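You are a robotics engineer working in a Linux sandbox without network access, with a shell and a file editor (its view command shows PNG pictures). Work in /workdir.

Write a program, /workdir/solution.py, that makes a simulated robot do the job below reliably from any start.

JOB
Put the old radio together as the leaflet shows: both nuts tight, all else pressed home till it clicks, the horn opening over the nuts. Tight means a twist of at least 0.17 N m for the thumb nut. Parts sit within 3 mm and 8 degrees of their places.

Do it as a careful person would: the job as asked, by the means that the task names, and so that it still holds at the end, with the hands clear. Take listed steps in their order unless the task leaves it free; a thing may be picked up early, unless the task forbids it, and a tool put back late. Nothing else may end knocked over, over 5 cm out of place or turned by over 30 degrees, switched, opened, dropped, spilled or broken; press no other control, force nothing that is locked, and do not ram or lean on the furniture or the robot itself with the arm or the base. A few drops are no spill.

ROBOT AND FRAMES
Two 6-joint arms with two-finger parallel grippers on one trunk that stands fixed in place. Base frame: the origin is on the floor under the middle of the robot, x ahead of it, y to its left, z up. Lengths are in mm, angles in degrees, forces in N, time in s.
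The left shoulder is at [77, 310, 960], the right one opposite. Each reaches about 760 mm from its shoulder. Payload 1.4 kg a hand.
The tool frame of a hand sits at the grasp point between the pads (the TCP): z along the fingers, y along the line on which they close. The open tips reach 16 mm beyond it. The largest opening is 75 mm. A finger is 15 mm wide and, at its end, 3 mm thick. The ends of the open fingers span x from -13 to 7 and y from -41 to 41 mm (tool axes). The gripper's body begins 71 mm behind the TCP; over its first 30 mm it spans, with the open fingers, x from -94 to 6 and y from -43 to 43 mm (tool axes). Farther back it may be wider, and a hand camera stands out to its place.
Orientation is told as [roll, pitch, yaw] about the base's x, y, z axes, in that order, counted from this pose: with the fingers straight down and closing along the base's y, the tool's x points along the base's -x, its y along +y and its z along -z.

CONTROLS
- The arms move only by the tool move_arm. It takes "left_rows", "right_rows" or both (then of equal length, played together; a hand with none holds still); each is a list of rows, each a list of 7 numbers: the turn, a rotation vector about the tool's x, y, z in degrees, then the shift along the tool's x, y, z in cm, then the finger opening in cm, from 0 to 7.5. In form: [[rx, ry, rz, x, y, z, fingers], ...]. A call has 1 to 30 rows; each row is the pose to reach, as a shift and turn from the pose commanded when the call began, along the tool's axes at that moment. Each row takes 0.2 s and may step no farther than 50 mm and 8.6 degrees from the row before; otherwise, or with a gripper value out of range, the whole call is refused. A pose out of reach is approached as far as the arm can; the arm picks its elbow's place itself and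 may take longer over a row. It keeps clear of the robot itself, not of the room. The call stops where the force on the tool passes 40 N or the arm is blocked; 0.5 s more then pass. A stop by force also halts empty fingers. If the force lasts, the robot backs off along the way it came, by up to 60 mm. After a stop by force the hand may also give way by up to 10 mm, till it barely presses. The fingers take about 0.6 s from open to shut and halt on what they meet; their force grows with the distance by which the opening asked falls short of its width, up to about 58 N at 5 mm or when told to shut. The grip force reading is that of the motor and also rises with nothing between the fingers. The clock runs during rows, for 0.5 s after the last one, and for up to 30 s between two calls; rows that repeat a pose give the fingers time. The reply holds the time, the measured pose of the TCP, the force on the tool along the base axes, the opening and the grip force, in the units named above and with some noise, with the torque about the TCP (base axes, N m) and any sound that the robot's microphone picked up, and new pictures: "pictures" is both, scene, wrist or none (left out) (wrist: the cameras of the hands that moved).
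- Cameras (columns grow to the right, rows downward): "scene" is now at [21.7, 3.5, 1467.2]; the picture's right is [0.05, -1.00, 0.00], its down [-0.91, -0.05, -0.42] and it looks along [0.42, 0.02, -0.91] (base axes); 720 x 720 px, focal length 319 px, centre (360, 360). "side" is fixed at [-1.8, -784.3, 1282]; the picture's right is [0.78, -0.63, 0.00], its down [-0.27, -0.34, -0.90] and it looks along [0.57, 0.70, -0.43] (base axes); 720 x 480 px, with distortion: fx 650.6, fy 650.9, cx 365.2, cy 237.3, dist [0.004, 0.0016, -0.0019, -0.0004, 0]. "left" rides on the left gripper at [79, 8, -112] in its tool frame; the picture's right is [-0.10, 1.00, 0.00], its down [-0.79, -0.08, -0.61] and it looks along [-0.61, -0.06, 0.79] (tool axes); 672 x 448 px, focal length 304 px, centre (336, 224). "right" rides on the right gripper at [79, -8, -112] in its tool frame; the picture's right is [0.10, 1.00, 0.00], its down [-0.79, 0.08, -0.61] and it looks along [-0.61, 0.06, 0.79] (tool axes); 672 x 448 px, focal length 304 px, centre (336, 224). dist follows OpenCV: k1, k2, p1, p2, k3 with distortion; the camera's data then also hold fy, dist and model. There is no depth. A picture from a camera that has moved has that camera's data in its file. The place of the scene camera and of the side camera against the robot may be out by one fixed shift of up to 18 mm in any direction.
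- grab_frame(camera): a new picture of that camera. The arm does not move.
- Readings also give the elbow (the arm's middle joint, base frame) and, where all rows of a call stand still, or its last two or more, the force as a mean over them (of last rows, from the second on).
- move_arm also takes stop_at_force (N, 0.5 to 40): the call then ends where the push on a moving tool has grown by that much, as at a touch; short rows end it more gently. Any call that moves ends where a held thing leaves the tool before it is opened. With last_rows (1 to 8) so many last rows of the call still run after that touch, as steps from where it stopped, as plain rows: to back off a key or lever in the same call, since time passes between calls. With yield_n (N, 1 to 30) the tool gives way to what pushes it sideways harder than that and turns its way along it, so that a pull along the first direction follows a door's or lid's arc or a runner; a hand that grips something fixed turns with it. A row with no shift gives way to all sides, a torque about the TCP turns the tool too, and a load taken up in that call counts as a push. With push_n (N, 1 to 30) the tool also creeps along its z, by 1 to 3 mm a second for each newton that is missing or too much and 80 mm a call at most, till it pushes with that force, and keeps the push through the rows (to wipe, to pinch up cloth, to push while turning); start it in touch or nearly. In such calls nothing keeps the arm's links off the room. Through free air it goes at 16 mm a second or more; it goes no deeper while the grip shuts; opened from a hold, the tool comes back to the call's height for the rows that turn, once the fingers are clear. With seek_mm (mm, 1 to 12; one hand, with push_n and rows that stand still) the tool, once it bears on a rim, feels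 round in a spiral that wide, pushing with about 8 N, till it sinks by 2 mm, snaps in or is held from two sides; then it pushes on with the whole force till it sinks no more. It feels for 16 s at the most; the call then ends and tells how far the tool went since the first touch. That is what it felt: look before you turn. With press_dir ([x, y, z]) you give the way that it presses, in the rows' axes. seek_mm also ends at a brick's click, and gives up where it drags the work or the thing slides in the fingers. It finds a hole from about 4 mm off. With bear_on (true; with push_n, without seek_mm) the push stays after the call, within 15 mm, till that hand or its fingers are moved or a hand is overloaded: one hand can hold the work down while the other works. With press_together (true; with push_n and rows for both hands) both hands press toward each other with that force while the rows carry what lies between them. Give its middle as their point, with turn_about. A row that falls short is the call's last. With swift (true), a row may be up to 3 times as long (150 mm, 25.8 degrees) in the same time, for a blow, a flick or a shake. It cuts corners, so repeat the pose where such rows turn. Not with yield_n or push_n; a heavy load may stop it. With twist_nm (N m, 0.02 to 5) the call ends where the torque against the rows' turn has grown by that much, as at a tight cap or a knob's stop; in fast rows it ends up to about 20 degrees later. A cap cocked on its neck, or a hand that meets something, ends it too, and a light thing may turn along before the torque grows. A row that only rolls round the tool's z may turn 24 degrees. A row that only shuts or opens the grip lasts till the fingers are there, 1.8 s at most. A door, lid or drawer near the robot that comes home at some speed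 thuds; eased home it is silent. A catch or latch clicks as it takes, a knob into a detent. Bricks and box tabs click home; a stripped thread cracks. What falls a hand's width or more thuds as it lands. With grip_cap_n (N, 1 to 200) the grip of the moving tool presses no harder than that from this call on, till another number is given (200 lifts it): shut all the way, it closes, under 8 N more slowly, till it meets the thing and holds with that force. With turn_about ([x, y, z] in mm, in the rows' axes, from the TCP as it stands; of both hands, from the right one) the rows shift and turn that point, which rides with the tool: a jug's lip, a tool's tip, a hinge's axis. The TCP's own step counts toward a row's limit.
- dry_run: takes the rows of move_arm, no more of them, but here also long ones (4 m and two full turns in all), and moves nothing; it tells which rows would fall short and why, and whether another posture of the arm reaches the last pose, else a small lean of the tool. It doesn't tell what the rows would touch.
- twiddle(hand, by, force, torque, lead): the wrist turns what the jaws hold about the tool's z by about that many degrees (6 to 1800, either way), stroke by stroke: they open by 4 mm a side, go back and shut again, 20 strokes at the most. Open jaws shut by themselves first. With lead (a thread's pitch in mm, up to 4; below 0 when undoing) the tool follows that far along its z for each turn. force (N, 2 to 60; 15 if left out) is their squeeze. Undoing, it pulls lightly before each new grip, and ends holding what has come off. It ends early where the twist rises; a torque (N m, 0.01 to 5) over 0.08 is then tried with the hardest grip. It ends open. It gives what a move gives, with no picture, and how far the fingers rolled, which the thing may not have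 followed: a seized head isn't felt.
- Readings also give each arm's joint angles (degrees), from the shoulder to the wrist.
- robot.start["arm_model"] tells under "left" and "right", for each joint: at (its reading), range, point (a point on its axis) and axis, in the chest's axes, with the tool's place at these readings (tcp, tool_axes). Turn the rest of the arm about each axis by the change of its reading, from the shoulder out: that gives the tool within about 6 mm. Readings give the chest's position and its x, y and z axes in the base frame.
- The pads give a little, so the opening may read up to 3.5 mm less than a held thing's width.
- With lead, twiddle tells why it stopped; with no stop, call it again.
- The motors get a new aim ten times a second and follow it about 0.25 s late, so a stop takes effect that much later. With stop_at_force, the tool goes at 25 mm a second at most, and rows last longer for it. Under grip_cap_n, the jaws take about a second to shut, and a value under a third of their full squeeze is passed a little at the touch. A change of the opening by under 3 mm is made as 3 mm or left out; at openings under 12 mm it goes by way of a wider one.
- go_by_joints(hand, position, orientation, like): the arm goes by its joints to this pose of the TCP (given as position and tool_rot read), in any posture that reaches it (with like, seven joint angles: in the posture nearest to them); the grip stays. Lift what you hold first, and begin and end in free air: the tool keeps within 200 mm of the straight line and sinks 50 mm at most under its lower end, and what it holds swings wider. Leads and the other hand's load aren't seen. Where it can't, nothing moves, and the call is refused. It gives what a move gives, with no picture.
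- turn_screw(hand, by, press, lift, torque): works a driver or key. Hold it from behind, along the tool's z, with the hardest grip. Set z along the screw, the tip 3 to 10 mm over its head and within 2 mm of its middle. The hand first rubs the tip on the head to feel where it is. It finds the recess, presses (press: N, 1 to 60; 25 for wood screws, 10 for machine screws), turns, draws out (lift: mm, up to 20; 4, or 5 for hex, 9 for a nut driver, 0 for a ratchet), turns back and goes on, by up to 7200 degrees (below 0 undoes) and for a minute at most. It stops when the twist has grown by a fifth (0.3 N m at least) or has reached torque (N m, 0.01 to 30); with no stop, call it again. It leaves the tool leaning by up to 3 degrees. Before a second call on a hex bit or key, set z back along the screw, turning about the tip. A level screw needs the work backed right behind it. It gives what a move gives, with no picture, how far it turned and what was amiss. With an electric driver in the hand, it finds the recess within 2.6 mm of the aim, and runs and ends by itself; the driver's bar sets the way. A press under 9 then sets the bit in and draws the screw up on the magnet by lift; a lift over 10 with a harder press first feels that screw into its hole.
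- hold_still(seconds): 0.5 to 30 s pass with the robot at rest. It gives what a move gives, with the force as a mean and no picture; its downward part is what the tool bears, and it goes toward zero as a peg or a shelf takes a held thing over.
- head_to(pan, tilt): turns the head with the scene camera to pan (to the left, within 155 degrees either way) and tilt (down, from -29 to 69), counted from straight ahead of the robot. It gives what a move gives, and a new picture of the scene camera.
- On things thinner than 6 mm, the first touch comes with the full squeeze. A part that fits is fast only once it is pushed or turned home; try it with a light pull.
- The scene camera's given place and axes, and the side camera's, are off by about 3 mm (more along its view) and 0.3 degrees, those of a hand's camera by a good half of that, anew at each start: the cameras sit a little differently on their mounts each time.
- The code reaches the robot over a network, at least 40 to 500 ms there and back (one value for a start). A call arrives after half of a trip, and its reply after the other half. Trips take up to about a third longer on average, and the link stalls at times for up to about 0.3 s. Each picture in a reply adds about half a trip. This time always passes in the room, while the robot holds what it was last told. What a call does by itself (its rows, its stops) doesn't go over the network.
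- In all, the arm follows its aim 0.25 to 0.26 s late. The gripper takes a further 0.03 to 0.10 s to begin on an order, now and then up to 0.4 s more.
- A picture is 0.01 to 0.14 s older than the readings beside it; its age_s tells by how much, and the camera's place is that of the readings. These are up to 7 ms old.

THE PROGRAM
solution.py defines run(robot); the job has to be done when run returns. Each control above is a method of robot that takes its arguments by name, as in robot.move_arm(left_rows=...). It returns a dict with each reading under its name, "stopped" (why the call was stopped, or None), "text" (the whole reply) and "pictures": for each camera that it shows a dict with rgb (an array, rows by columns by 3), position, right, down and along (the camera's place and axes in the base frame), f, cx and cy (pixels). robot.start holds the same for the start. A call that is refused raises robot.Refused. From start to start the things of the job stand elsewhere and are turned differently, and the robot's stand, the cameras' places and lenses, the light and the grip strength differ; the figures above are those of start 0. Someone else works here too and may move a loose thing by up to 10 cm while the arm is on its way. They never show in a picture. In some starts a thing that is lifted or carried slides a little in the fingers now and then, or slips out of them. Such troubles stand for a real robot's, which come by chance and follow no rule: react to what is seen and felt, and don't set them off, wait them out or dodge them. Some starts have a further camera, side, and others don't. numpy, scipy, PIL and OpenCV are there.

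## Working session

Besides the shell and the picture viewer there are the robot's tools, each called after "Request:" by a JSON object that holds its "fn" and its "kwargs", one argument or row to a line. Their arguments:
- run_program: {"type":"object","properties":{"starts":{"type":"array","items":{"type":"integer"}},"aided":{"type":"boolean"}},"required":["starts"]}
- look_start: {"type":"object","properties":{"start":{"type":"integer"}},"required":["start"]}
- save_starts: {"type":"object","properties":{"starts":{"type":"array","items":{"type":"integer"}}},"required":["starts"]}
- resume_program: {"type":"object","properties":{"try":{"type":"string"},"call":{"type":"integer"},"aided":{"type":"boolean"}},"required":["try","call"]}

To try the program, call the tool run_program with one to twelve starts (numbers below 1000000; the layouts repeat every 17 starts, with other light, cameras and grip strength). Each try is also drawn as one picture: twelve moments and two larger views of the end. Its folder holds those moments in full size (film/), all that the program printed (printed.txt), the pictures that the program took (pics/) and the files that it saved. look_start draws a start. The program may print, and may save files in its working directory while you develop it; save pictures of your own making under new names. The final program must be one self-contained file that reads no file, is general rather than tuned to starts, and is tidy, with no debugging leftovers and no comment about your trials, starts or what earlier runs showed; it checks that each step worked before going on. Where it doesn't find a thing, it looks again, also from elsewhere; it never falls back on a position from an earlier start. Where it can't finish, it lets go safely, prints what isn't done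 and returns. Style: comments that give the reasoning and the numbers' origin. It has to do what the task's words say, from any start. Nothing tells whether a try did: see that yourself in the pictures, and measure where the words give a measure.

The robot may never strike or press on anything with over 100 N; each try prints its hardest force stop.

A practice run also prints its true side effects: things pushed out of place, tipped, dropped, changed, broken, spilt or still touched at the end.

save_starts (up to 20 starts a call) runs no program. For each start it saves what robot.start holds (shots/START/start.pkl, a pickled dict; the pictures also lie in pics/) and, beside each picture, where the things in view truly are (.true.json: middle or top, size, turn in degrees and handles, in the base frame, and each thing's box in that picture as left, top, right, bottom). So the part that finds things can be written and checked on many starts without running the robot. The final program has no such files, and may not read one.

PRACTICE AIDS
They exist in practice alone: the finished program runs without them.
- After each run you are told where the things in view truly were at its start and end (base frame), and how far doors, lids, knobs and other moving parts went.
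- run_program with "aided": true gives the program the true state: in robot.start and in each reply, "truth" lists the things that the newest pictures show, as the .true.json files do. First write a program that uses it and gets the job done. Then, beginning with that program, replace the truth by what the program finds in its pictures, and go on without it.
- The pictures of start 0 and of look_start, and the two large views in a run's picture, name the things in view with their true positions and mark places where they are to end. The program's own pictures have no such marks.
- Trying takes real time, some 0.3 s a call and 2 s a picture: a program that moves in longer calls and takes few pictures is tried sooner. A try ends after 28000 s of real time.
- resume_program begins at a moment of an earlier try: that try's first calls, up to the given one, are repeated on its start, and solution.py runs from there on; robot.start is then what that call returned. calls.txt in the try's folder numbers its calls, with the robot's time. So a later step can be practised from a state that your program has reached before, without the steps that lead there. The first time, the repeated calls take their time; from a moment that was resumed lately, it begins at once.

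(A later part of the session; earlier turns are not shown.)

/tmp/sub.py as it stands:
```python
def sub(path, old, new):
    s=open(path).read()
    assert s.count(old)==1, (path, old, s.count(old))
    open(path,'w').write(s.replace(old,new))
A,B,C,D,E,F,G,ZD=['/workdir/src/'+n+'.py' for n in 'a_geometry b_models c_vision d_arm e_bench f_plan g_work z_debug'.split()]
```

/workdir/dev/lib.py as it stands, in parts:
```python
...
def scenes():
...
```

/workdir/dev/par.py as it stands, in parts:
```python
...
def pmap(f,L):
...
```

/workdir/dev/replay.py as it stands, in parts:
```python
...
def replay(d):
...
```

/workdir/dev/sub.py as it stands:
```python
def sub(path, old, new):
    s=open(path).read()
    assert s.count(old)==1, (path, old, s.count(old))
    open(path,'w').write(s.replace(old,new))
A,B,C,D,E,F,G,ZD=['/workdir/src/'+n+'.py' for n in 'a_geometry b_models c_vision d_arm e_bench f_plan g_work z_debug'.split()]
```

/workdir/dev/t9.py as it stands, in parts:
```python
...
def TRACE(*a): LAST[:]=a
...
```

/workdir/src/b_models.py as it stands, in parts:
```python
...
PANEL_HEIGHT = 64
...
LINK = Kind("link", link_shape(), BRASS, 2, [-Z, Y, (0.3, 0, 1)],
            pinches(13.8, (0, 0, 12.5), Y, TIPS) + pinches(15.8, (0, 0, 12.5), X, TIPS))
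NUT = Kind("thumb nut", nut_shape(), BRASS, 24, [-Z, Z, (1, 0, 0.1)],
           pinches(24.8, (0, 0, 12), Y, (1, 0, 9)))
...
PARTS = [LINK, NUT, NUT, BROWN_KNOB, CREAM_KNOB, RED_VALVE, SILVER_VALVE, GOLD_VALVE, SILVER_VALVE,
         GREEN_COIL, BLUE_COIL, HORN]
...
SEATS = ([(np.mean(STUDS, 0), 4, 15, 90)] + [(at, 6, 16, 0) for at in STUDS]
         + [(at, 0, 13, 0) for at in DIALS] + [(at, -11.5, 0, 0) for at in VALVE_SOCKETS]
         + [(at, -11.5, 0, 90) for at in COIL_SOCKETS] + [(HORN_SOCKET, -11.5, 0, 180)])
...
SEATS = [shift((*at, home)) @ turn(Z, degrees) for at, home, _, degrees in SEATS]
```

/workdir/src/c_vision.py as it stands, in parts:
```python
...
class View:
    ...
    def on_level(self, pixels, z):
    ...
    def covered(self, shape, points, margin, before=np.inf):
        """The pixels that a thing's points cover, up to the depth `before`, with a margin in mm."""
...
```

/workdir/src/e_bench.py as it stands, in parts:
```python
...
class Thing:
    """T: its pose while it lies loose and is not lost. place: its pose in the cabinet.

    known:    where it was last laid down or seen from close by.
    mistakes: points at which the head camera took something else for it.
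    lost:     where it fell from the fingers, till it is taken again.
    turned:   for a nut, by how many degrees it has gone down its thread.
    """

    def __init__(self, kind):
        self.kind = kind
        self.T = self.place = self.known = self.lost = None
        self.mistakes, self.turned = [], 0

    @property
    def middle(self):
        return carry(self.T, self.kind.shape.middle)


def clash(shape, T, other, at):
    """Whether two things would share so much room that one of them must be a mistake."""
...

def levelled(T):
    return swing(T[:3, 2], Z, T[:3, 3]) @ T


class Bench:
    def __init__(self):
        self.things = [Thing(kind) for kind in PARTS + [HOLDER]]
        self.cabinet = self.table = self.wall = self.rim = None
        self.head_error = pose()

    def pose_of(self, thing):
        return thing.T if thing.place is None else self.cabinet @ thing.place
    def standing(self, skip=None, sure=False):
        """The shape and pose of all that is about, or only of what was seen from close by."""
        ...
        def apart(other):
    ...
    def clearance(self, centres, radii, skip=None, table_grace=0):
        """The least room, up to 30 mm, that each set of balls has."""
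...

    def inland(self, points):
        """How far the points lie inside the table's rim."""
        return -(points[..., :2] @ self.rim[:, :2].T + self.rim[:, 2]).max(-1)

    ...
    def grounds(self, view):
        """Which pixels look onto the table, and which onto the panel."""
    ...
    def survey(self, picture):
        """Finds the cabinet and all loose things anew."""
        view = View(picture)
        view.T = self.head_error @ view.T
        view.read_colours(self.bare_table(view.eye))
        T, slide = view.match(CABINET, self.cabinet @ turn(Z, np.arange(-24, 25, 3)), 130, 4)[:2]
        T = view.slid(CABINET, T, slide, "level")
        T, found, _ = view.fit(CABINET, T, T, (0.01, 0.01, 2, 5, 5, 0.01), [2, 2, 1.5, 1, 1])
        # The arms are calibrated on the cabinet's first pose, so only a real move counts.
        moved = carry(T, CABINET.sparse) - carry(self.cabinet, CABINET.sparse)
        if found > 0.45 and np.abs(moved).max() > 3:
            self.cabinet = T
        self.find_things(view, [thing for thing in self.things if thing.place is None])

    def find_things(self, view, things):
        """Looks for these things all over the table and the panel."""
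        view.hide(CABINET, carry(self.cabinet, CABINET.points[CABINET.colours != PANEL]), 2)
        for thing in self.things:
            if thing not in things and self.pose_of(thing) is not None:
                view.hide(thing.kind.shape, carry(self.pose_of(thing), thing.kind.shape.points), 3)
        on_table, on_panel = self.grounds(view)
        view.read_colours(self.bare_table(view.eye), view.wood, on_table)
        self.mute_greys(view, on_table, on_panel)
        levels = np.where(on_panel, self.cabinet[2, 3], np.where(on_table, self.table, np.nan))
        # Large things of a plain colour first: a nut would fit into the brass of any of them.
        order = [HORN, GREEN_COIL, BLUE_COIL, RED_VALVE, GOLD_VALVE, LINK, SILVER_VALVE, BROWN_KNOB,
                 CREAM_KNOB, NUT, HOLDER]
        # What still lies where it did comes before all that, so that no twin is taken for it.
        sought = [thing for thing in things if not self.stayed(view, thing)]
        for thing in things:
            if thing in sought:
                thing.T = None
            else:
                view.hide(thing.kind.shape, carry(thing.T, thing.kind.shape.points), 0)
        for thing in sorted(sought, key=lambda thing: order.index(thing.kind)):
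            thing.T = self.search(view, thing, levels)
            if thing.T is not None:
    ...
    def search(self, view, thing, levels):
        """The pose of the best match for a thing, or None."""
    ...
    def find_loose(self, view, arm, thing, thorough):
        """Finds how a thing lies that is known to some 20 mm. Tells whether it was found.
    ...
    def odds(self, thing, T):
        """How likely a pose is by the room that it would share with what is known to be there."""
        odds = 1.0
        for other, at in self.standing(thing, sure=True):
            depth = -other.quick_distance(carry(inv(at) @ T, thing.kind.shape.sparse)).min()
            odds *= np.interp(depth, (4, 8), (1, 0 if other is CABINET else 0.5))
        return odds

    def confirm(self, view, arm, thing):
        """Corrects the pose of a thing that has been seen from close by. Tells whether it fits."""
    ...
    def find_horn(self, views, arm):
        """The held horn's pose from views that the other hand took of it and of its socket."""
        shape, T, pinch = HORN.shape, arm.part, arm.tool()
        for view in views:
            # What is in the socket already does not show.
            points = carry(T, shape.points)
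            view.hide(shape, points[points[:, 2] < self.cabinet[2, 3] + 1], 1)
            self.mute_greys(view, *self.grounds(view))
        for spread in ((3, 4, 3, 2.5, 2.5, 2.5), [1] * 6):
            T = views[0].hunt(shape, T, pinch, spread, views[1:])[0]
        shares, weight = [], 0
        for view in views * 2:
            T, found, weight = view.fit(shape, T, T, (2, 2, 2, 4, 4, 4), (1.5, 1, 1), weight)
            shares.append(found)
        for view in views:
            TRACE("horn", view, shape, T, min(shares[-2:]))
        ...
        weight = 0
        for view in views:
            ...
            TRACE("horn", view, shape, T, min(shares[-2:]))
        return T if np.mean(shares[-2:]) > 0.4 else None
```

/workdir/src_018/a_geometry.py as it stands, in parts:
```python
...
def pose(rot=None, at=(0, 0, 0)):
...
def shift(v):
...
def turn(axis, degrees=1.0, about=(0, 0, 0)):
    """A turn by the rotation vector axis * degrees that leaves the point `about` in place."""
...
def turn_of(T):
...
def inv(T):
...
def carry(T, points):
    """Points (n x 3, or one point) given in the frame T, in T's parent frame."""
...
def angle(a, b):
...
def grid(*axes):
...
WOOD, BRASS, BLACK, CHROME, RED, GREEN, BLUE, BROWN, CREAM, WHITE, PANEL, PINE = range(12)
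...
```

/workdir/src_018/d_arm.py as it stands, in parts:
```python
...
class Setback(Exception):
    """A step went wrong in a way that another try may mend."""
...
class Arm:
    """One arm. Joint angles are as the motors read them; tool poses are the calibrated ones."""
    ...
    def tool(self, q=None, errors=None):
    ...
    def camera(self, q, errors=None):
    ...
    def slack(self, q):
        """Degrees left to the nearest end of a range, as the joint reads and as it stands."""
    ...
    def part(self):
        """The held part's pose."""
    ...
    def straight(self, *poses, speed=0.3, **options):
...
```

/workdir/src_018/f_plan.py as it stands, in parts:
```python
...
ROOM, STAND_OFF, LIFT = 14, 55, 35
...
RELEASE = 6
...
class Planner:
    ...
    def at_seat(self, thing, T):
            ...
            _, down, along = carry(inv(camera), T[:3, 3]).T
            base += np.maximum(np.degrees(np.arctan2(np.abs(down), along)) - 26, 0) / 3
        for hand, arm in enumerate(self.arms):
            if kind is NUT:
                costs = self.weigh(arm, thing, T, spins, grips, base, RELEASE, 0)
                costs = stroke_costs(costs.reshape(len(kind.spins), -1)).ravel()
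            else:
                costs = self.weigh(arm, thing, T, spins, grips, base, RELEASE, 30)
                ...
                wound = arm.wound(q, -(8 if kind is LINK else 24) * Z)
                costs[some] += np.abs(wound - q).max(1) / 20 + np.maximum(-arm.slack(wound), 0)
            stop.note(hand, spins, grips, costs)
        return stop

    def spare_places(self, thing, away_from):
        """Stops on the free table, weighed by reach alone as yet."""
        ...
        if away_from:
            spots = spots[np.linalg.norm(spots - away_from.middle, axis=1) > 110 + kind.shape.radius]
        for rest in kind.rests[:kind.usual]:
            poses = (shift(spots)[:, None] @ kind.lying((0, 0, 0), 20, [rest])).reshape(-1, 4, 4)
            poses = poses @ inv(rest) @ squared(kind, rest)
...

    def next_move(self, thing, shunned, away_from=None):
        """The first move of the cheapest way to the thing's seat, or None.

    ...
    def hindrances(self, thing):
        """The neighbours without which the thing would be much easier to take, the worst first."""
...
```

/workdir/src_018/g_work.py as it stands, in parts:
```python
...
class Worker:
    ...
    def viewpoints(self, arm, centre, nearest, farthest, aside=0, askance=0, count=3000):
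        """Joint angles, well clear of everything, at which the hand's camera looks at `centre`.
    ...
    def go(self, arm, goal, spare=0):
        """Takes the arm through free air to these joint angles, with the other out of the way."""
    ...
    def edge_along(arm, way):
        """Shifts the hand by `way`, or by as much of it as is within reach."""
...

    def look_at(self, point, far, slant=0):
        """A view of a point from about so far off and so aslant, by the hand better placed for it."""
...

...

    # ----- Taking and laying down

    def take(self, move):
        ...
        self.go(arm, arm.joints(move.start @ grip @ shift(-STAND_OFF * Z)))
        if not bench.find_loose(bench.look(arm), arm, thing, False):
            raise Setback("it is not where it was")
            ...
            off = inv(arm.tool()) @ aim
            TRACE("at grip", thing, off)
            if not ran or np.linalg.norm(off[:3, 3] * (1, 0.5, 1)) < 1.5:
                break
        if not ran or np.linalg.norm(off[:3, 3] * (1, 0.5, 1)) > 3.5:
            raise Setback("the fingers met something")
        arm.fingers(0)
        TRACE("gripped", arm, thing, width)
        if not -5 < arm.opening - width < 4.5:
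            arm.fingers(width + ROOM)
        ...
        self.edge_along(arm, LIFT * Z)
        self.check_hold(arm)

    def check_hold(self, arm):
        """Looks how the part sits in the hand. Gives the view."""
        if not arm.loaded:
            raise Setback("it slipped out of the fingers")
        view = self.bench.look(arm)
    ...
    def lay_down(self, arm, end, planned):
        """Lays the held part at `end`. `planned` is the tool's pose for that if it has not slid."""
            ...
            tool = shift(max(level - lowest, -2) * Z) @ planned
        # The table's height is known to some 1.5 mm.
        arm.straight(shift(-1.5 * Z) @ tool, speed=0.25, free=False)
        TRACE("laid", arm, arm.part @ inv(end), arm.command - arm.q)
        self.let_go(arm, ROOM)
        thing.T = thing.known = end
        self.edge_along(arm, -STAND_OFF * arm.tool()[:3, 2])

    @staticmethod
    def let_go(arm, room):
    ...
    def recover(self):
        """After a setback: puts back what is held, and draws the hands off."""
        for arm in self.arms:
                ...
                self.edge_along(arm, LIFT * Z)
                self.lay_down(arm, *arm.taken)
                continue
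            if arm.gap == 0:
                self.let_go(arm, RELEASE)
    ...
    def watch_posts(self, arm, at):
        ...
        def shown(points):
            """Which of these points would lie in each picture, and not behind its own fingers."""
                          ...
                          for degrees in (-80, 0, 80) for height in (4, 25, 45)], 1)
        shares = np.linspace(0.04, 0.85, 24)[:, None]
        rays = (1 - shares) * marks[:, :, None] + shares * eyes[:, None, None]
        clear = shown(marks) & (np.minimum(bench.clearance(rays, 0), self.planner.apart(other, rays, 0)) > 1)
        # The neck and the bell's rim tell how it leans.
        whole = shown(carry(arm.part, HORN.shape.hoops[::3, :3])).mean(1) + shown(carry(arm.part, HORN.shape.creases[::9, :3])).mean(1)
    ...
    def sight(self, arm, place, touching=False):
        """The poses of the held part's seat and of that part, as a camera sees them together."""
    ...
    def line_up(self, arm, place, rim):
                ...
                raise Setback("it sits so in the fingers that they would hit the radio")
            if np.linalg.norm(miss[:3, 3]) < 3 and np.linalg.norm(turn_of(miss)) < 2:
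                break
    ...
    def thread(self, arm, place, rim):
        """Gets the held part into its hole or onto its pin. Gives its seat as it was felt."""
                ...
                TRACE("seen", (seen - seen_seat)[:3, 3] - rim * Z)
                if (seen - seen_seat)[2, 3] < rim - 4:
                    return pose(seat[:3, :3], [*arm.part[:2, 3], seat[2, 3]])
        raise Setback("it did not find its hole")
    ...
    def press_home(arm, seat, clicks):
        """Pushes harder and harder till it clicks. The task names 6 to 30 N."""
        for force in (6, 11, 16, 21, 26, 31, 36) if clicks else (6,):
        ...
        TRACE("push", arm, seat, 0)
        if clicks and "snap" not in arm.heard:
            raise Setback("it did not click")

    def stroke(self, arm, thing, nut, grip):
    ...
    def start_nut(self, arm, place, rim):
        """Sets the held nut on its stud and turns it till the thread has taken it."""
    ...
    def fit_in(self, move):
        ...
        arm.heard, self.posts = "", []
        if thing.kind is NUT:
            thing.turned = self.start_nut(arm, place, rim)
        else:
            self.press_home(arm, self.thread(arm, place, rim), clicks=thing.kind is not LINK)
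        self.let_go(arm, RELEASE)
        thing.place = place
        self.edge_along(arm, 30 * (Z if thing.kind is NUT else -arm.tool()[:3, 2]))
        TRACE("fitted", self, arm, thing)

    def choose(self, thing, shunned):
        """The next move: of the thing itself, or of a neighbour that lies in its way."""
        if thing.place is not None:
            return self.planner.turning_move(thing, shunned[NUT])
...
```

View /workdir/v/a.png

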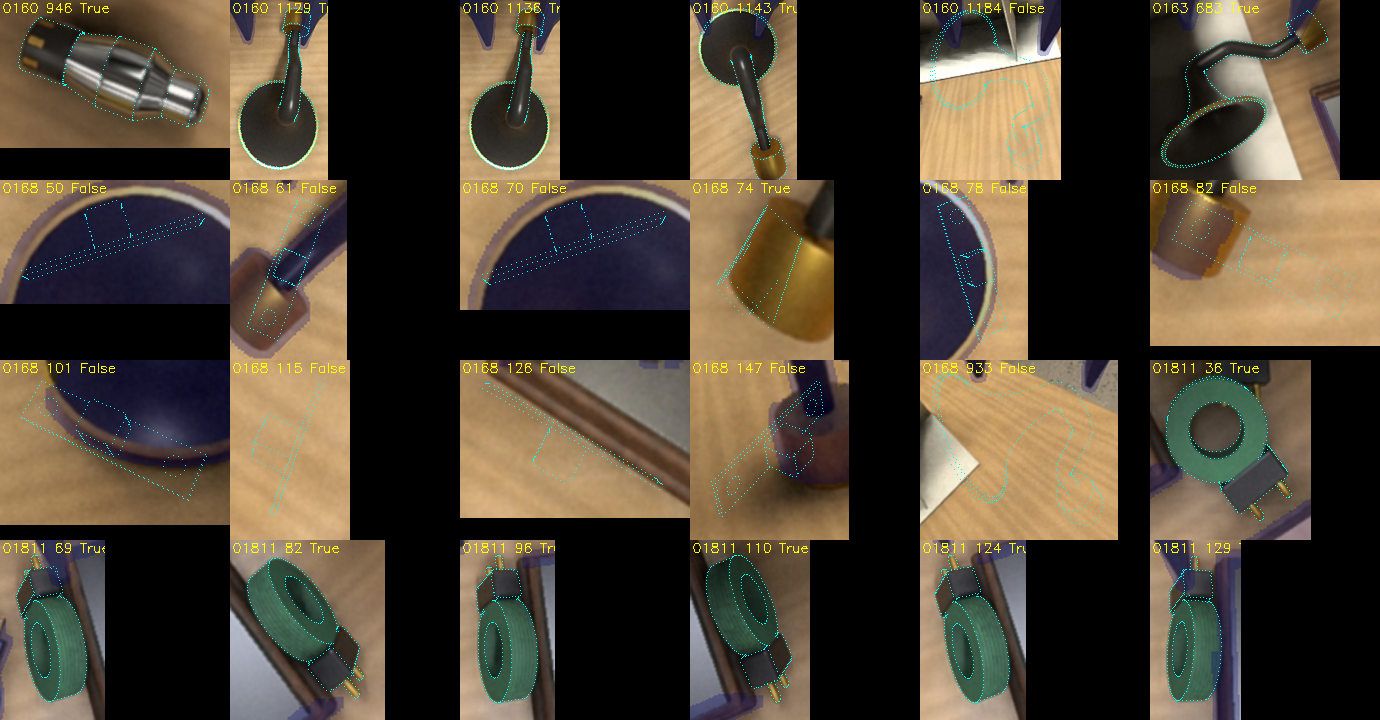

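```bash
cd /workdir && python - <<'EOF'
import glob,re,numpy as np
R=[]
for d in sorted(glob.glob('runs/01[68]_*')):
    L=open(d+'/log.txt').read().split('\n')
    rep={int(m[1]):m[2] for m in re.finditer(r'=== (\d+) (.*?)(?====|\Z)',open(d+'/replies.txt').read(),re.S)}
    for i,l in enumerate(L):
        if ' at grip' in l and ' take ' in L[i-1]:
            v=np.array(re.findall(r'-?\d+\.\d*',l[l.index('['):]),float)
            look=int([x for x in L[:i] if ' look ' in x][-1].split()[2])
            hand='left' if 'left_rows' in rep[look+1][:60] else 'right'
            F=re.search(hand+r'_ft_force: (\[.*?\])',rep[look+1])
            nxt=[x for x in L[i+1:i+5] if 'gripped' in x or 'SETBACK' in x]
            R.append((np.linalg.norm(v[3:]),np.linalg.norm(eval(F[1])) if F else -1,d[5:],l[18:],nxt[0][8:50] if nxt else ''))
print(len(R))
for r in sorted(R,key=lambda r:-r[0])[:9]: print('%.1f %.1f'%r[:2],*r[2:])
print()
for r in sorted(R,key=lambda r:-r[1])[:9]: print('%.1f %.1f'%r[:2],*r[2:])
EOF
```

```text
96
9.3 27.4 016_start3 humb nut [-18.6  35.4  16.3] [-8.  -4.5 -1.4]  SETBACK the fingers met something
3.9 34.1 016_start8 ink [ -5.5 -11.2  19.9] [ 1.9 -2.8 -2. ]  SETBACK the fingers met something
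1.5 6.1 018_start9 orn [-5.3  0.4  4.3] [-0.1 -1.5 -0.2]  SETBACK the fingers met something
0.8 2.9 018_start15 orn [ 0.4 -0.7 -0.9] [-0.2 -0.3  0.7]  gripped right gap 22.4 horn 22.50
0.7 4.5 016_start5 ilver valve [ 0.9  0.9 -0.8] [-0.4  0.5  0.3]  gripped left gap 31.5 silver valve 33.00
0.7 13.8 018_start11 reen coil [ 2.3 -7.7  1.8] [ 0.3 -0.6 -0.2]  gripped right gap 50.1 green coil 51
0.7 2.2 018_start15 orn [-1.4 -1.2  3. ] [ 0.4 -0.5  0.2]  gripped right gap 18.5 horn 19.30
0.7 4.9 018_start9 orn [ 0.8 -1.2 -1.9] [ 0.5 -0.2  0.4]  gripped right gap 27.8 horn 26.00
0.6 5.6 018_start11 old valve [-3.1  0.7 -0.1] [-0.2 -0.6  0.1]  gripped left gap 31.5 gold valve 33.00

3.9 34.1 016_start8 ink [ -5.5 -11.2  19.9] [ 1.9 -2.8 -2. ]  SETBACK the fingers met something
9.3 27.4 016_start3 humb nut [-18.6  35.4  16.3] [-8.  -4.5 -1.4]  SETBACK the fingers met something
0.6 16.9 016_start8 lue coil [-1.1  0.6  3.3] [ 0.1 -0.3  0.5]  gripped left gap 48.8 blue coil 51
0.7 13.8 018_start11 reen coil [ 2.3 -7.7  1.8] [ 0.3 -0.6 -0.2]  gripped right gap 50.1 green coil 51
0.3 10.3 018_start11 lue coil [-0.1  0.1  2.7] [ 0.2 -0.2  0.1]  gripped left gap 49.7 blue coil 51
0.6 9.5 016_start3 lue coil [-1.6 -2.   1.9] [ 0.2 -0.5  0.3]  gripped left gap 49.7 blue coil 51
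0.5 8.6 018_start9 lue coil [0.7 1.7 2.5] [ 0.2  0.4 -0.1]  gripped left gap 13.9 blue coil 14
0.1 8.4 018_start9 lue coil [-0.1 -0.3  2.1] [-0.1  0.1 -0. ]  gripped left gap 49.6 blue coil 51
0.6 8.4 018_start11 orn [ 1.   2.8 -0.7] [-0.3  0.   0.5]  gripped left gap 27.8 horn 26.00
```

```bash
cd /workdir && grep -n -B9 -A3 'at grip thumb nut \[-18.6' runs/016_start3/log.txt | cut -c1-190; grep -A14 '^=== 19[567] ' runs/016_start3/replies.txt | grep -i '===\|right_pos\|right_tool\|right_ft\|right_joint\|left_pos\|left_ft\|left_joint\|short\|stopped' | cut -c1-200
```

```text
194- 702.7 RESULT 1 True
195- 702.7 STEP 2 thumb nut
196- 712.7 survey #50 cabinet [527.9 -18.7 808.6] [ 0.  -0.  -0.5] []
197- 719.1    look 194
198- 719.3    loose #51 0.88 0.01 -16.97 [ 438.5 -353.7  745.1] z [-0.0, -0.01, 1.0]
199- 719.6 PLAN thumb nut R grip 18 at [ 1. -0. 21.] z [0.0, -0.0, -1.0] cost 9.1 take 4.3 put 4.8 final
200- 729.9    look 197
201- 730.0    loose #52 0.97 0.97 93.92 [ 439.1 -353.3  743.7] z [0.0, -0.01, 1.0]
202- 730.0   take thumb nut [-0.1 -0.8  1.4] [-0.3 -0.2  0.9]
203: 733.1   at grip thumb nut [-18.6  35.4  16.3] [-8.  -4.5 -1.4]
204- 734.9   call 199 STOPPED stopped in row 5 (right hand): the arm was blocked (forearm on something outside); the commanded pose is now the measured one
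205- 734.9   at grip thumb nut [-22.7  41.6  16.8] [-9.3 -5.4 -1.1]
206- 734.9   SETBACK the fingers met something
=== 195 move_arm {'right_rows': 30}
left_position: [208.4, 514.5, 1039.2]
left_ft_force: [0.1, -0.4, 0.4]
left_joint angles: [-55.3, -0.6, 0.0, 90.7, 79.9, 90.0, -0.3]
right_position: [405.6, -355.8, 805.5]
right_tool_rot: [4.4, -3.9, 88.1]
right_ft_force: [-2.0, -1.1, -0.9]
=== 196 move_arm {'right_rows': 6}
left_position: [208.4, 514.4, 1039.2]
left_ft_force: [0.8, 0.1, 0.0]
left_joint angles: [-55.3, -0.6, 0.0, 90.7, 79.9, 90.0, -0.3]
right_position: [454.8, -352.2, 821.6]
right_tool_rot: [-1.2, 1.6, 113.5]
right_ft_force: [-0.3, -0.2, -0.9]
=== 197 grab_frame {'camera': 'right'}
=== 198 move_arm {'right_rows': 8}
left_position: [208.5, 514.4, 1039.2]
left_ft_force: [-0.2, -0.9, 0.3]
left_joint angles: [-55.3, -0.6, 0.0, 90.7, 79.9, 90.0, -0.3]
right_position: [489.8, -356.5, 787.3]
right_tool_rot: [-8.6, 5.8, 110.8]
right_ft_force: [-11.1, 0.4, 25.0]
```

```bash
cd /workdir && python - <<'EOF'
exec(open('/workdir/dev/sub.py').read())
# ---------------- bench
sub(E,'''        self.cabinet = self.table = self.wall = self.rim = None
        self.head_error = pose()
''','''        self.cabinet = self.table = self.wall = self.rim = None
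        # The head camera's error, its picture from before anything fell, and what is new since.
        self.head_error, self.before, self.news = pose(), None, []
''')
sub(E,'''    def inland(self, points):''','''    def hidden(self, marks, eyes, skip=None):
        """For each eye and each of its marks, whether something stands in the line of sight."""
        return self.clearance(sight_lines(marks, eyes), 0, skip, table_grace=99) < 1

    def inland(self, points):''')
sub(E,'''def levelled(T):''','''def sight_lines(marks, eyes):
    shares = np.linspace(0.04, 0.85, 24)[:, None]
    return (1 - shares) * marks[..., None, :] + shares * eyes[:, None, None]


def levelled(T):''')
sub(E,'''        self.find_things(view, [thing for thing in self.things if thing.place is None])

''','''        self.find_things(view, [thing for thing in self.things if thing.place is None])
        if all(thing.lost is None for thing in self.things):
            self.before = view.rgb
        self.news = self.changes(view)

    def changes(self, view):
        """Points where something has turned up that no known thing accounts for.

        A fallen part may show none of its colours, as when its brass mirrors the dark panel.
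        """
        on_table, on_panel = self.grounds(view)
        change = np.abs(view.rgb - self.before).max(2) > 8 + 0.08 * self.before.max(2)
        change &= on_panel | on_table & (view.evidence[WOOD] < -0.5)
        for shape, T in self.standing()[1:]:
            change &= ~view.covered(shape, carry(T, shape.points), 5)
        blobs, count = ndimage.label(ndimage.binary_dilation(change, iterations=4))
        points = []
        for pixels in (np.argwhere(change & (blobs == k + 1)) for k in range(count)):
            if len(pixels) >= 12:
                level = self.table + PANEL_HEIGHT * np.median(on_panel[tuple(pixels.T)]).round()
                points.append(view.on_level(pixels.mean(0)[::-1], level + 8) - 8 * Z)
        return points

''')
sub(E,'''        odds = 1.0
        for other, at in''','''        odds, seat = 1.0, self.cabinet @ SEATS[self.things.index(thing)]
        if np.linalg.norm((T - seat)[:3, 3]) < 10 and T[2, 2] > 0.97:
            return odds
        for other, at in''')
# ---------------- planner
sub(F,'''            base += np.maximum(np.degrees(np.arctan2(np.abs(down), along)) - 26, 0) / 3
''','''            base += np.maximum(np.degrees(np.arctan2(np.abs(down), along)) - 26, 0) / 3
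            # Nor should the parts that are in place already hide it.
            marks = np.c_[T[:2, 3] + grid((-9, 9), (-9, 9)), [self.bench.cabinet[2, 3] + 17] * 4]
            some = np.isfinite(base)
            base[some] += 6 * self.bench.hidden(marks, camera[some, :3, 3] + 10 * Z, thing).mean(1)
''')
sub(F,'''                costs[some] += np.abs(wound - q).max(1) / 20 + np.maximum(-arm.slack(wound), 0)
''','''                # At 20 degrees a wrist joint counts as blocked.
                most = np.abs(wound - q).max(1)
                costs[some] += most / 20 + np.maximum(most - 15, 0) / 2 + np.maximum(-arm.slack(wound), 0)
''')
sub(F,"        for rest in kind.rests[:kind.usual]:\n","        # To be set upright again, what has fallen over may have to lie on its side for a while.\n        for rest in kind.rests[:None if thing.lost is not None else kind.usual]:\n")
sub(F,'''    def next_move(self''','''    def resting_place(self, arm):
        """Poses of part and tool to lay the held part down as it sits in the fingers; or None."""
        thing = copy.copy(arm.held)
        thing.kind = kind = copy.copy(thing.kind)
        kind.grips, kind.widths, kind.costs = inv(arm.grip)[None], np.array([arm.opening]), np.zeros(1)
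        hand, at = self.arms.index(arm), arm.part[:3, 3]

        def cost(stop):
            return stop.costs[hand, 0] + np.linalg.norm(stop.T[:3, 3] - at) / 150

        stops = [self.on_table(thing, stop.T) for stop in sorted(self.spare_places(thing, None), key=cost)[:30]]
        stop = min(stops, key=cost, default=None)
        if stop is None or cost(stop) == np.inf:
            return None
        end = stop.T @ kind.spins[stop.spins[hand, 0]]
        return end, end @ kind.grips[0]

    def next_move(self''')
# ---------------- work
s=open(G).read()
a=s.index("    def look_at(self");b=s.index("    # ----- Taking and laying down")
s=s[:a]+'''    def look_at(self, point, far, slant=0, thing=None):
        """A view of a point from about so far off and so aslant, by the hand better placed for it."""
        best, marks = (np.inf, None, None), point + grid((-8, 8), (-8, 8), [3])
        for arm in self.arms:
            views, slants = self.viewpoints(arm, point, far - 20, far + 30)
            costs = (np.abs(slants - slant) / 12 + np.abs(views - arm.q).max(1) / 50
                     - arm.side * point[1] / 200)
            if thing and len(views):
                costs += 4 * self.bench.hidden(marks, arm.camera(views)[:, :3, 3], thing).mean(1)
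            if len(views) and costs.min() < best[0]:
                best = (costs.min(), arm, views[costs.argmin()])
        _, arm, goal = best
        if arm is None:
            raise Setback("no hand's camera gets a view of it")
        self.go(arm, goal)
        return arm, self.bench.look(arm)

    def inspect(self, thing):
        """Takes a close look at a thing and its neighbours. Tells whether it is really there."""
        shape, neighbours = thing.kind.shape, self.bench.neighbours(thing, 45)
        # From straight above brass glares, a tall thing hides its foot and a fallen one does not
        # show which side is up.
        steep = shape.high[2] * thing.T[2, 2] < 70 and thing.lost is None
        for slant in (22, 45) if steep else (45, 22):
            arm, view = self.look_at(thing.middle, 195 + 1.2 * shape.radius, slant, thing)
            for other in neighbours:
                self.bench.find_loose(view, arm, other, False)
            if self.bench.find_loose(view, arm, thing, True):
                for other in neighbours:
                    if other.T is not other.known and clash(shape, thing.T, other.kind.shape, other.T):
                        other.T = None
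                return True
        return False

    def suspects(self, thing, just_laid):
        """Poses in which a thing may lie, the likeliest first. It looks about as more are wanted."""
        bench = self.bench
        if just_laid:
            yield thing.T
        for _ in range(3):
            self.survey()
            poses = [T for T in (thing.T, thing.known) if T is not None]
            if thing.lost is not None:
                poses += [shift(point) @ thing.kind.rests[0] for point in bench.news]
                poses.sort(key=lambda T: np.linalg.norm(T[:3, 3] - thing.lost))
            yield from poses[:4]
        # The hands' cameras see behind what the head's cannot.
        points = bench.cabinet[:2, 3] + grid((40, -160), (0, 300, -300))
        for x, y in points if thing.lost is None else [thing.lost[:2], *points]:
            try:
                view = self.look_at(np.array([x, y, bench.table]), 330)[1]
            except Setback:
                continue
            thing.T = None
            bench.find_things(view, [thing])
            if thing.T is not None:
                yield thing.T

    def locate(self, thing, just_laid):
        """Makes sure where a thing lies now: someone may have moved it, or it may have fallen."""
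        thing.mistakes = []
        for T in self.suspects(thing, just_laid):
            if all(np.linalg.norm(carry(T, thing.kind.shape.middle) - point) > 15 for point in thing.mistakes):
                thing.T = T
                if self.inspect(thing):
                    return
                thing.mistakes.append(thing.middle)
                thing.T, thing.known = None, None if thing.known is T else thing.known
        raise Setback("it is not to be found")

'''+s[b:]
open(G,'w').write(s)
sub(G,"if not bench.find_loose(bench.look(arm), arm, thing, False):","if not bench.confirm(bench.look(arm), arm, thing):")
sub(G,'''            TRACE("at grip", thing, off)
            if not ran or np.linalg.norm(off[:3, 3] * (1, 0.5, 1)) < 1.5:
                break
        if not ran or np.linalg.norm(off[:3, 3] * (1, 0.5, 1)) > 3.5:
            raise Setback("the fingers met something")
''','''            TRACE("at grip", thing, off)
            # In free air the soft wrist ends up within 0.8 degrees of its aim.
            miss, free = np.linalg.norm(off[:3, 3] * (1, 0.5, 1)), np.linalg.norm(turn_of(off)) < 1.3
            if not (ran and free) or miss < 1.5:
                break
        if not (ran and free) or miss > 3.5:
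            raise Setback("the fingers met something")
''')
sub(G,'''        # The table's height is known to some 1.5 mm.
        arm.straight(shift(-1.5 * Z) @ tool, speed=0.25, free=False)
''','''        # The table's height is known to some 1.5 mm. The joints' friction may once pass for a touch.
        for _ in range(2):
            if arm.straight(shift(-1.5 * Z) @ tool, speed=0.25, free=False, stop_at_force=14):
                break
''')
sub(G,'''        thing.T = thing.known = end
        self.edge_along(arm, -STAND_OFF''','''        thing.T = thing.known = end
        if any(angle(end[2, :3], rest[2, :3]) < 10 for rest in thing.kind.rests[:thing.kind.usual]):
            thing.lost = None
        self.edge_along(arm, -STAND_OFF''')
sub(G,'''                self.lay_down(arm, *arm.taken)
                continue
''','''                self.check_hold(arm)
                self.lay_down(arm, *(self.planner.resting_place(arm) or arm.taken))
                continue
            if arm.held:
                arm.held.lost = arm.part[:3, 3]
''')
sub(G,'"""After a setback: puts back what is held,','"""After a setback: lays down what is held,')
sub(G,'''        shares = np.linspace(0.04, 0.85, 24)[:, None]
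        rays = (1 - shares) * marks[:, :, None] + shares * eyes[:, None, None]
        clear = shown(marks) & (np.minimum(bench.clearance(rays, 0), self.planner.apart(other, rays, 0)) > 1)
''','''        clear = shown(marks) & ~bench.hidden(marks, eyes)
        clear &= self.planner.apart(other, sight_lines(marks, eyes), 0) > 1
''')
sub(G,'''            if np.linalg.norm(miss[:3, 3]) < 3 and np.linalg.norm(turn_of(miss)) < 2:''','''            if np.linalg.norm(miss[:3, 3] * (1, 1, 0.5)) < 3.5 and np.linalg.norm(turn_of(miss)) < 2:''')
sub(G,'''                if (seen - seen_seat)[2, 3] < rim - 4:
''','''                if (seen - seen_seat)[2, 3] < -4.5:
                    raise Setback("it does not sit in the fingers as it seemed to")
                if (seen - seen_seat)[2, 3] < rim - 4:
''')
sub(G,'''        """Pushes harder and harder till it clicks. The task names 6 to 30 N."""''','''        """Pushes harder and harder till it clicks; the task names 6 to 30 N. Tells if it is home."""''')
sub(G,'''        if clicks and "snap" not in arm.heard:
            raise Setback("it did not click")
''','''        return not clicks or "snap" in arm.heard
''')
sub(G,'''        if thing.kind is NUT:
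            thing.turned = self.start_nut(arm, place, rim)
        else:
            self.press_home(arm, self.thread(arm, place, rim), clicks=thing.kind is not LINK)
        self.let_go(arm, RELEASE)
        thing.place = place
        self.edge_along(arm, 30 * (Z if thing.kind is NUT else -arm.tool()[:3, 2]))
''','''        if thing.kind is NUT:
            thing.turned, home = self.start_nut(arm, place, rim), True
        else:
            home = self.press_home(arm, self.thread(arm, place, rim), clicks=thing.kind is not LINK)
        self.let_go(arm, RELEASE)
        thing.lost, thing.place = None, place if home else None
        self.edge_along(arm, 30 * (Z if thing.kind is NUT else -arm.tool()[:3, 2]))
        if not home:
            # It stands safely in its socket, from where another grip can take it over.
            thing.T = thing.known = shift(Z) @ move.end
            raise Setback("it did not click")
''')
sub(G,"        return T if np.mean" if False else "    def choose(self","    def choose(self")
sub(E,"    lost:     where it fell from the fingers, till it is taken again.","    lost:     where it fell from the fingers, till it has been set right again.")
EOF
cat dev/t9.py | head -40; cat dev/mock.py | head -30
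```

```text
import os;os.environ['OMP_NUM_THREADS']='1';os.environ['OPENBLAS_NUM_THREADS']='1'
exec(open('/workdir/dev/lib.py').read());exec(open('/workdir/dev/replay.py').read());from par import pmap
LAST=[]
def TRACE(*a): LAST[:]=a
print({k.name:len(k.grips) for k in PARTS})
B=pickle.load(open('dev/benches.pkl','rb'));TR={d:t for d,p,t in scenes()}
def tilt(T): return angle(T[:3,2],-Z)*(1 if T[2,0]<0 else -1)
ONLY=[int(x) for x in os.environ.get('ONLY','').split()]
def one(d):
    b=Bench();b.cabinet,b.table,b.wall,b.rim,Ts=B[d]
    cab,TT=truth_poses(TR[d]);off=b.cabinet@inv(cab)
    for th,T,T2 in zip(b.things,Ts,TT): th.T=T if th.kind not in (HOLDER,) else off@T2
    arms=[Arm(_R,'left'),Arm(_R,'right')]
    for a in arms: a.errors[8]=b.table-740
    P=Planner(b,arms);s=d[-8:]+' cab %s\n'%b.cabinet[:2,3]
    for n,(th,seat) in enumerate(zip(b.things,SEATS)):
        if not ONLY or n in ONLY:
          s+='  %-12s'%th.kind.name
          for k in range(5):
            t0=time.time();m=None
            for o in P.hindrances(th): m=m or P.next_move(o,0,th)
            m=m or P.next_move(th,0);dt=time.time()-t0
            if m is None:
                s+=' NONE take %.1f fit %.1f'%(P.on_table(th,th.T).costs.min(),P.at_seat(th,b.cabinet@seat).costs.min());break
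            G=m.thing.kind.grips[m.grip]
            s+=' [%s%s w%.0f %+.0f>%+.0f c%.1f(%.1f,%.1f)%s %.0fs]'%('' if m.thing is th else m.thing.kind.name+' ',m.arm.name[0].upper(),m.thing.kind.widths[m.grip],tilt(m.start@G),tilt(m.end@G),*LAST[4:7],' STAND' if not m.final and m.end[2,2]>.9 and m.thing.kind.shape.high[2]>50 else '',dt)
            m.thing.T=m.end
            if m.final: break
          s+='\n'
        th.T=None;th.place=seat
    print(s,end='',flush=True)
pmap(one,[d for d in B if len(sys.argv)==1 or d[-2:] in sys.argv[1:]])
"""crude kinematic stand-in for the robot, to catch slips of the pen: mock.py NN"""
import os,sys,glob,pickle,shutil,time,runpy
os.environ['OMP_NUM_THREADS']='1';os.environ['OPENBLAS_NUM_THREADS']='1'
exec(open('/workdir/dev/lib.py').read())
RGB=np.array([(200,160,110),(205,160,55),(45,42,42),(120,122,125),(190,60,60),(60,125,85),(60,100,170),(120,85,68),(225,215,185),(240,240,240),(70,68,70),(215,178,124)],float)
class Mock:
    class Refused(Exception): pass
    def __init__(s,n):
        d,p,truth=[a for a in scenes() if a[0][-2:]==n][0]
        s.cab,s.T=truth_poses(truth);s.rng=np.random.default_rng(1)
        class R: start={h+k:v for h in('left','right') for k,v in(('_tool_rot',[0,0,0]),('_position',[300,0,1000]))}
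        s.arms={h:Arm(R,h) for h in('left','right')};s.q={h:a.parked*[.5,1,1,1,1,1] for h,a in s.arms.items()}
        for a in s.arms.values(): a.errors[:6]=s.rng.normal(0,1.5,6);a.errors[9:12]=s.rng.normal(0,1,3)
        s.gap={h:75. for h in s.arms};s.held={};s.head=View(p).T;s.t=0;s.cmd={};s.turned={};s.start=s.reply()
    def reply(s,stopped=None,text=''):
        r=dict(stopped=stopped,text=text,t=s.t,pictures={})
        for h,a in s.arms.items():
            T=a.tool(s.q[h],np.zeros(15))
            r.update({h+'_position':T[:3,3].round(1).tolist(),h+'_tool_rot':Rotation.from_matrix((T@FINGERS_DOWN)[:3,:3]).as_euler('xyz',degrees=True).round(1).tolist(),h+'_finger_gap':s.gap[h],h+'_ft_force':[0,0,0],h+'_wrist_torque':[0,0,.4*(h in s.held and s.turned.get(s.held[h][0],0)>500)],h+'_grasp_force':0})
        return r
    def render(s,T,G,f,w,h):
        v=View(dict(rgb=np.zeros((h,w,3),np.uint8),f=f*2,cx=w,cy=h),T);px=np.stack(np.meshgrid(np.arange(2*w),np.arange(2*h)),-1)
        P=v.on_level(px,740);on=(P[...,0]>s.cab[0,3]-245)&(P[...,0]<950)&(np.abs(P[...,1]-s.cab[1,3])<600)
        im=np.where(on[...,None],RGB[0],(130,128,125)).astype(np.uint8);A=[]
        for sh,t in [(CABINET,s.cab)]+[(k.shape,t) for k,t in zip(KINDS,s.T)]:
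            face=((carry(inv(t),v.eye)-sh.points)*sh.normals).sum(1)>0;uv,d=v.project(carry(t,sh.points[face]));ok=(d>30)&(uv>0).all(1)&(uv<(2*w,2*h)).all(1)
            A.append(np.c_[uv,d,np.full(len(d),sh.fine),RGB[sh.colours[face]]*(.85+.15*(sh.normals[face]@t[2,:3]))[:,None]][ok])
        A=np.vstack(A);A=A[np.argsort(-A[:,2])]
        for u,vv,d,fi,r,g,b in A.tolist(): cv2.circle(im,(int(u*8),int(vv*8)),int(8*.66*fi*2*f/d),(r,g,b),-1,8,3)
        im=cv2.resize(im,(w,h),interpolation=cv2.INTER_AREA)
```

```bash
cd /workdir && cat > dev/t31.py <<'EOF'
import os;os.environ['OMP_NUM_THREADS']='1';os.environ['OPENBLAS_NUM_THREADS']='1'
exec(open('/workdir/dev/lib.py').read());exec(open('/workdir/dev/replay.py').read());from par import pmap
LAST=[]
def TRACE(*a): LAST[:]=a
B=pickle.load(open('dev/benches.pkl','rb'));TR={d:t for d,p,t in scenes()}
def tilt(T): return angle(T[:3,2],-Z)*(1 if T[2,0]<0 else -1)
def one(j):
    d,n,k,where,yaw=j
    b=Bench();b.cabinet,b.table,b.wall,b.rim,Ts=B[d]
    for i,(th,T) in enumerate(zip(b.things,Ts)):
        th.T=T
        if i<n: th.T=None;th.place=SEATS[i]
    arms=[Arm(_R,'left'),Arm(_R,'right')]
    for a in arms: a.errors[8]=b.table-740
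    P=Planner(b,arms);th=b.things[n];th.T=None;rng=np.random.default_rng(n)
    for _ in range(500):
        at=carry(b.cabinet,(rng.uniform(-60,60),rng.uniform(-150,150),0)) if where else b.cabinet[:3,3]+(rng.uniform(-190,0),rng.uniform(-350,350),-64)
        T=shift(at)@turn(Z,yaw)@th.kind.rests[k]
        if b.clearance(carry(T,th.kind.shape.sparse[th.kind.shape.sparse[:,2]>-99])[carry(T,th.kind.shape.sparse)[:,2]>at[2]+7],0,table_grace=99)>6 and b.level(at)<at[2]+1 and b.inland(at)>30: break
    else: return
    th.T=T;th.lost=at;s='%s %-11s rest %d %s'%(d[-2:],th.kind.name,k,'panel' if where else 'table')
    for _ in range(6):
        t0=time.time();m=None
        for o in P.hindrances(th): m=m or P.next_move(o,0,th)
        m=m or P.next_move(th,0);dt=time.time()-t0
        if m is None:
            s+=' NONE take %.1f'%(P.on_table(th,th.T).costs.min());break
        G=m.thing.kind.grips[m.grip]
        s+=' [%s%s %+.0f>%+.0f z%.1f c%.0f(%.1f,%.1f) %.0fs]'%('' if m.thing is th else m.thing.kind.name+' ',m.arm.name[0].upper(),tilt(m.start@G),tilt(m.end@G),m.end[2,2],*LAST[4:7],dt)
        m.thing.T=m.end
        if m.final: break
    print(s,flush=True)
D=list(B);rng=np.random.default_rng(0)
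ONLY=[int(x) for x in os.environ.get('ONLY','0 1 3 4 9 11').split()]
pmap(one,[(D[rng.integers(len(D))],n,k,w,rng.uniform(0,360)) for n in ONLY for k in range(PARTS[n].usual,len(PARTS[n].rests)) for w in (0,0,1)])
EOF
time python dev/t31.py | sort -k2,3 | cut -c1-220
```

```text
10 brown knob  rest 1 panel NONE take inf
15 brown knob  rest 1 table [cream knob L +20>+20 z1.0 c11(1.0,1.0) 0s] NONE take inf
15 brown knob  rest 2 table NONE take 1.0
19 brown knob  rest 1 table [cream knob R +0>-0 z1.0 c13(0.9,0.9) 0s] NONE take inf
19 brown knob  rest 2 table NONE take 1.0
24 brown knob  rest 2 panel NONE take inf
24 cream knob  rest 2 table NONE take 1.8
26 cream knob  rest 2 panel NONE take 3.5
26 cream knob  rest 2 table [horn R +40>+40 z1.0 c15(1.4,1.4) 3s] NONE take 1.1
28 cream knob  rest 1 table [horn R +79>-50 z1.0 c25(4.1,0.9) 3s] NONE take inf
29 cream knob  rest 1 panel NONE take inf
33 cream knob  rest 1 table [horn R -50>-50 z1.0 c13(1.6,0.8) 4s] NONE take inf
21 green coil  rest 1 table [L +25>+25 z0.3 c12(1.3,1.2) 1s] [L -35>+40 z1.0 c3(1.1,1.5) 0s]
22 green coil  rest 1 table [L -25>+50 z1.0 c4(1.7,2.7) 0s]
23 green coil  rest 1 panel [R -5>-5 z0.3 c13(2.1,1.7) 4s] [R -25>+50 z1.0 c3(1.1,2.4) 0s]
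10 horn        rest 4 panel NONE take inf
20 horn        rest 3 table [L +10>+77 z1.0 c13(5.4,8.0) 11s]
20 horn        rest 4 table [R +10>+77 z1.0 c8(4.7,3.6) 0s]
24 horn        rest 3 panel [R +22>+64 z1.0 c32(10.9,5.5) 13s] [R +64>+64 z1.0 c9(5.6,3.7) 12s]
26 horn        rest 3 table [L +10>+77 z1.0 c13(5.0,8.0) 11s]
31 horn        rest 4 table [R +14>+14 z0.1 c15(1.0,1.0) 12s] [R -22>+76 z1.0 c6(2.9,3.4) 0s]
10 link        rest 2 table [cream knob R +0>+0 z1.0 c11(0.9,0.9) 0s] [thumb nut R +0>+0 z1.0 c12(1.2,1.2) 0s] [horn R +50>-40 z1.0 c15(1.3,1.4) 3s] NONE take inf
15 link        rest 1 panel NONE take inf
23 link        rest 2 table [cream knob R -30>-30 z1.0 c12(2.3,1.1) 1s] [thumb nut R -0>-0 z1.0 c12(1.2,2.0) 0s] [brown knob R -30>-30 z1.0 c12(1.7,1.0) 0s] NONE take inf
24 link        rest 2 panel NONE take inf
25 link        rest 1 table NONE take 5.2
29 link        rest 1 table [thumb nut R -0>-0 z1.0 c12(1.2,1.2) 0s] [horn R +57>-50 z1.0 c15(3.9,1.5) 3s] [brown knob R -0>+0 z1.0 c11(0.9,0.9) 0s] [thumb nut R +0>-0 z1.0 c12(1.2,1.2) 0s] [green coil R +11>+11 z-0.0 c1
17 thumb nut   rest 2 panel NONE take 4.0
21 thumb nut   rest 1 panel NONE take inf
23 thumb nut   rest 1 table NONE take inf
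29 thumb nut   rest 2 table NONE take 1.9
29 thumb nut   rest 2 table [green coil R +11>+11 z-0.0 c17(2.3,2.4) 1s] NONE take 1.4
31 thumb nut   rest 1 table [brown knob L +20>+20 z1.0 c11(1.0,1.2) 0s] [cream knob R -0>-0 z1.0 c11(0.9,0.9) 0s] NONE take inf
real	0m55.080s
user	1m22.879s
sys	0m9.562s
```

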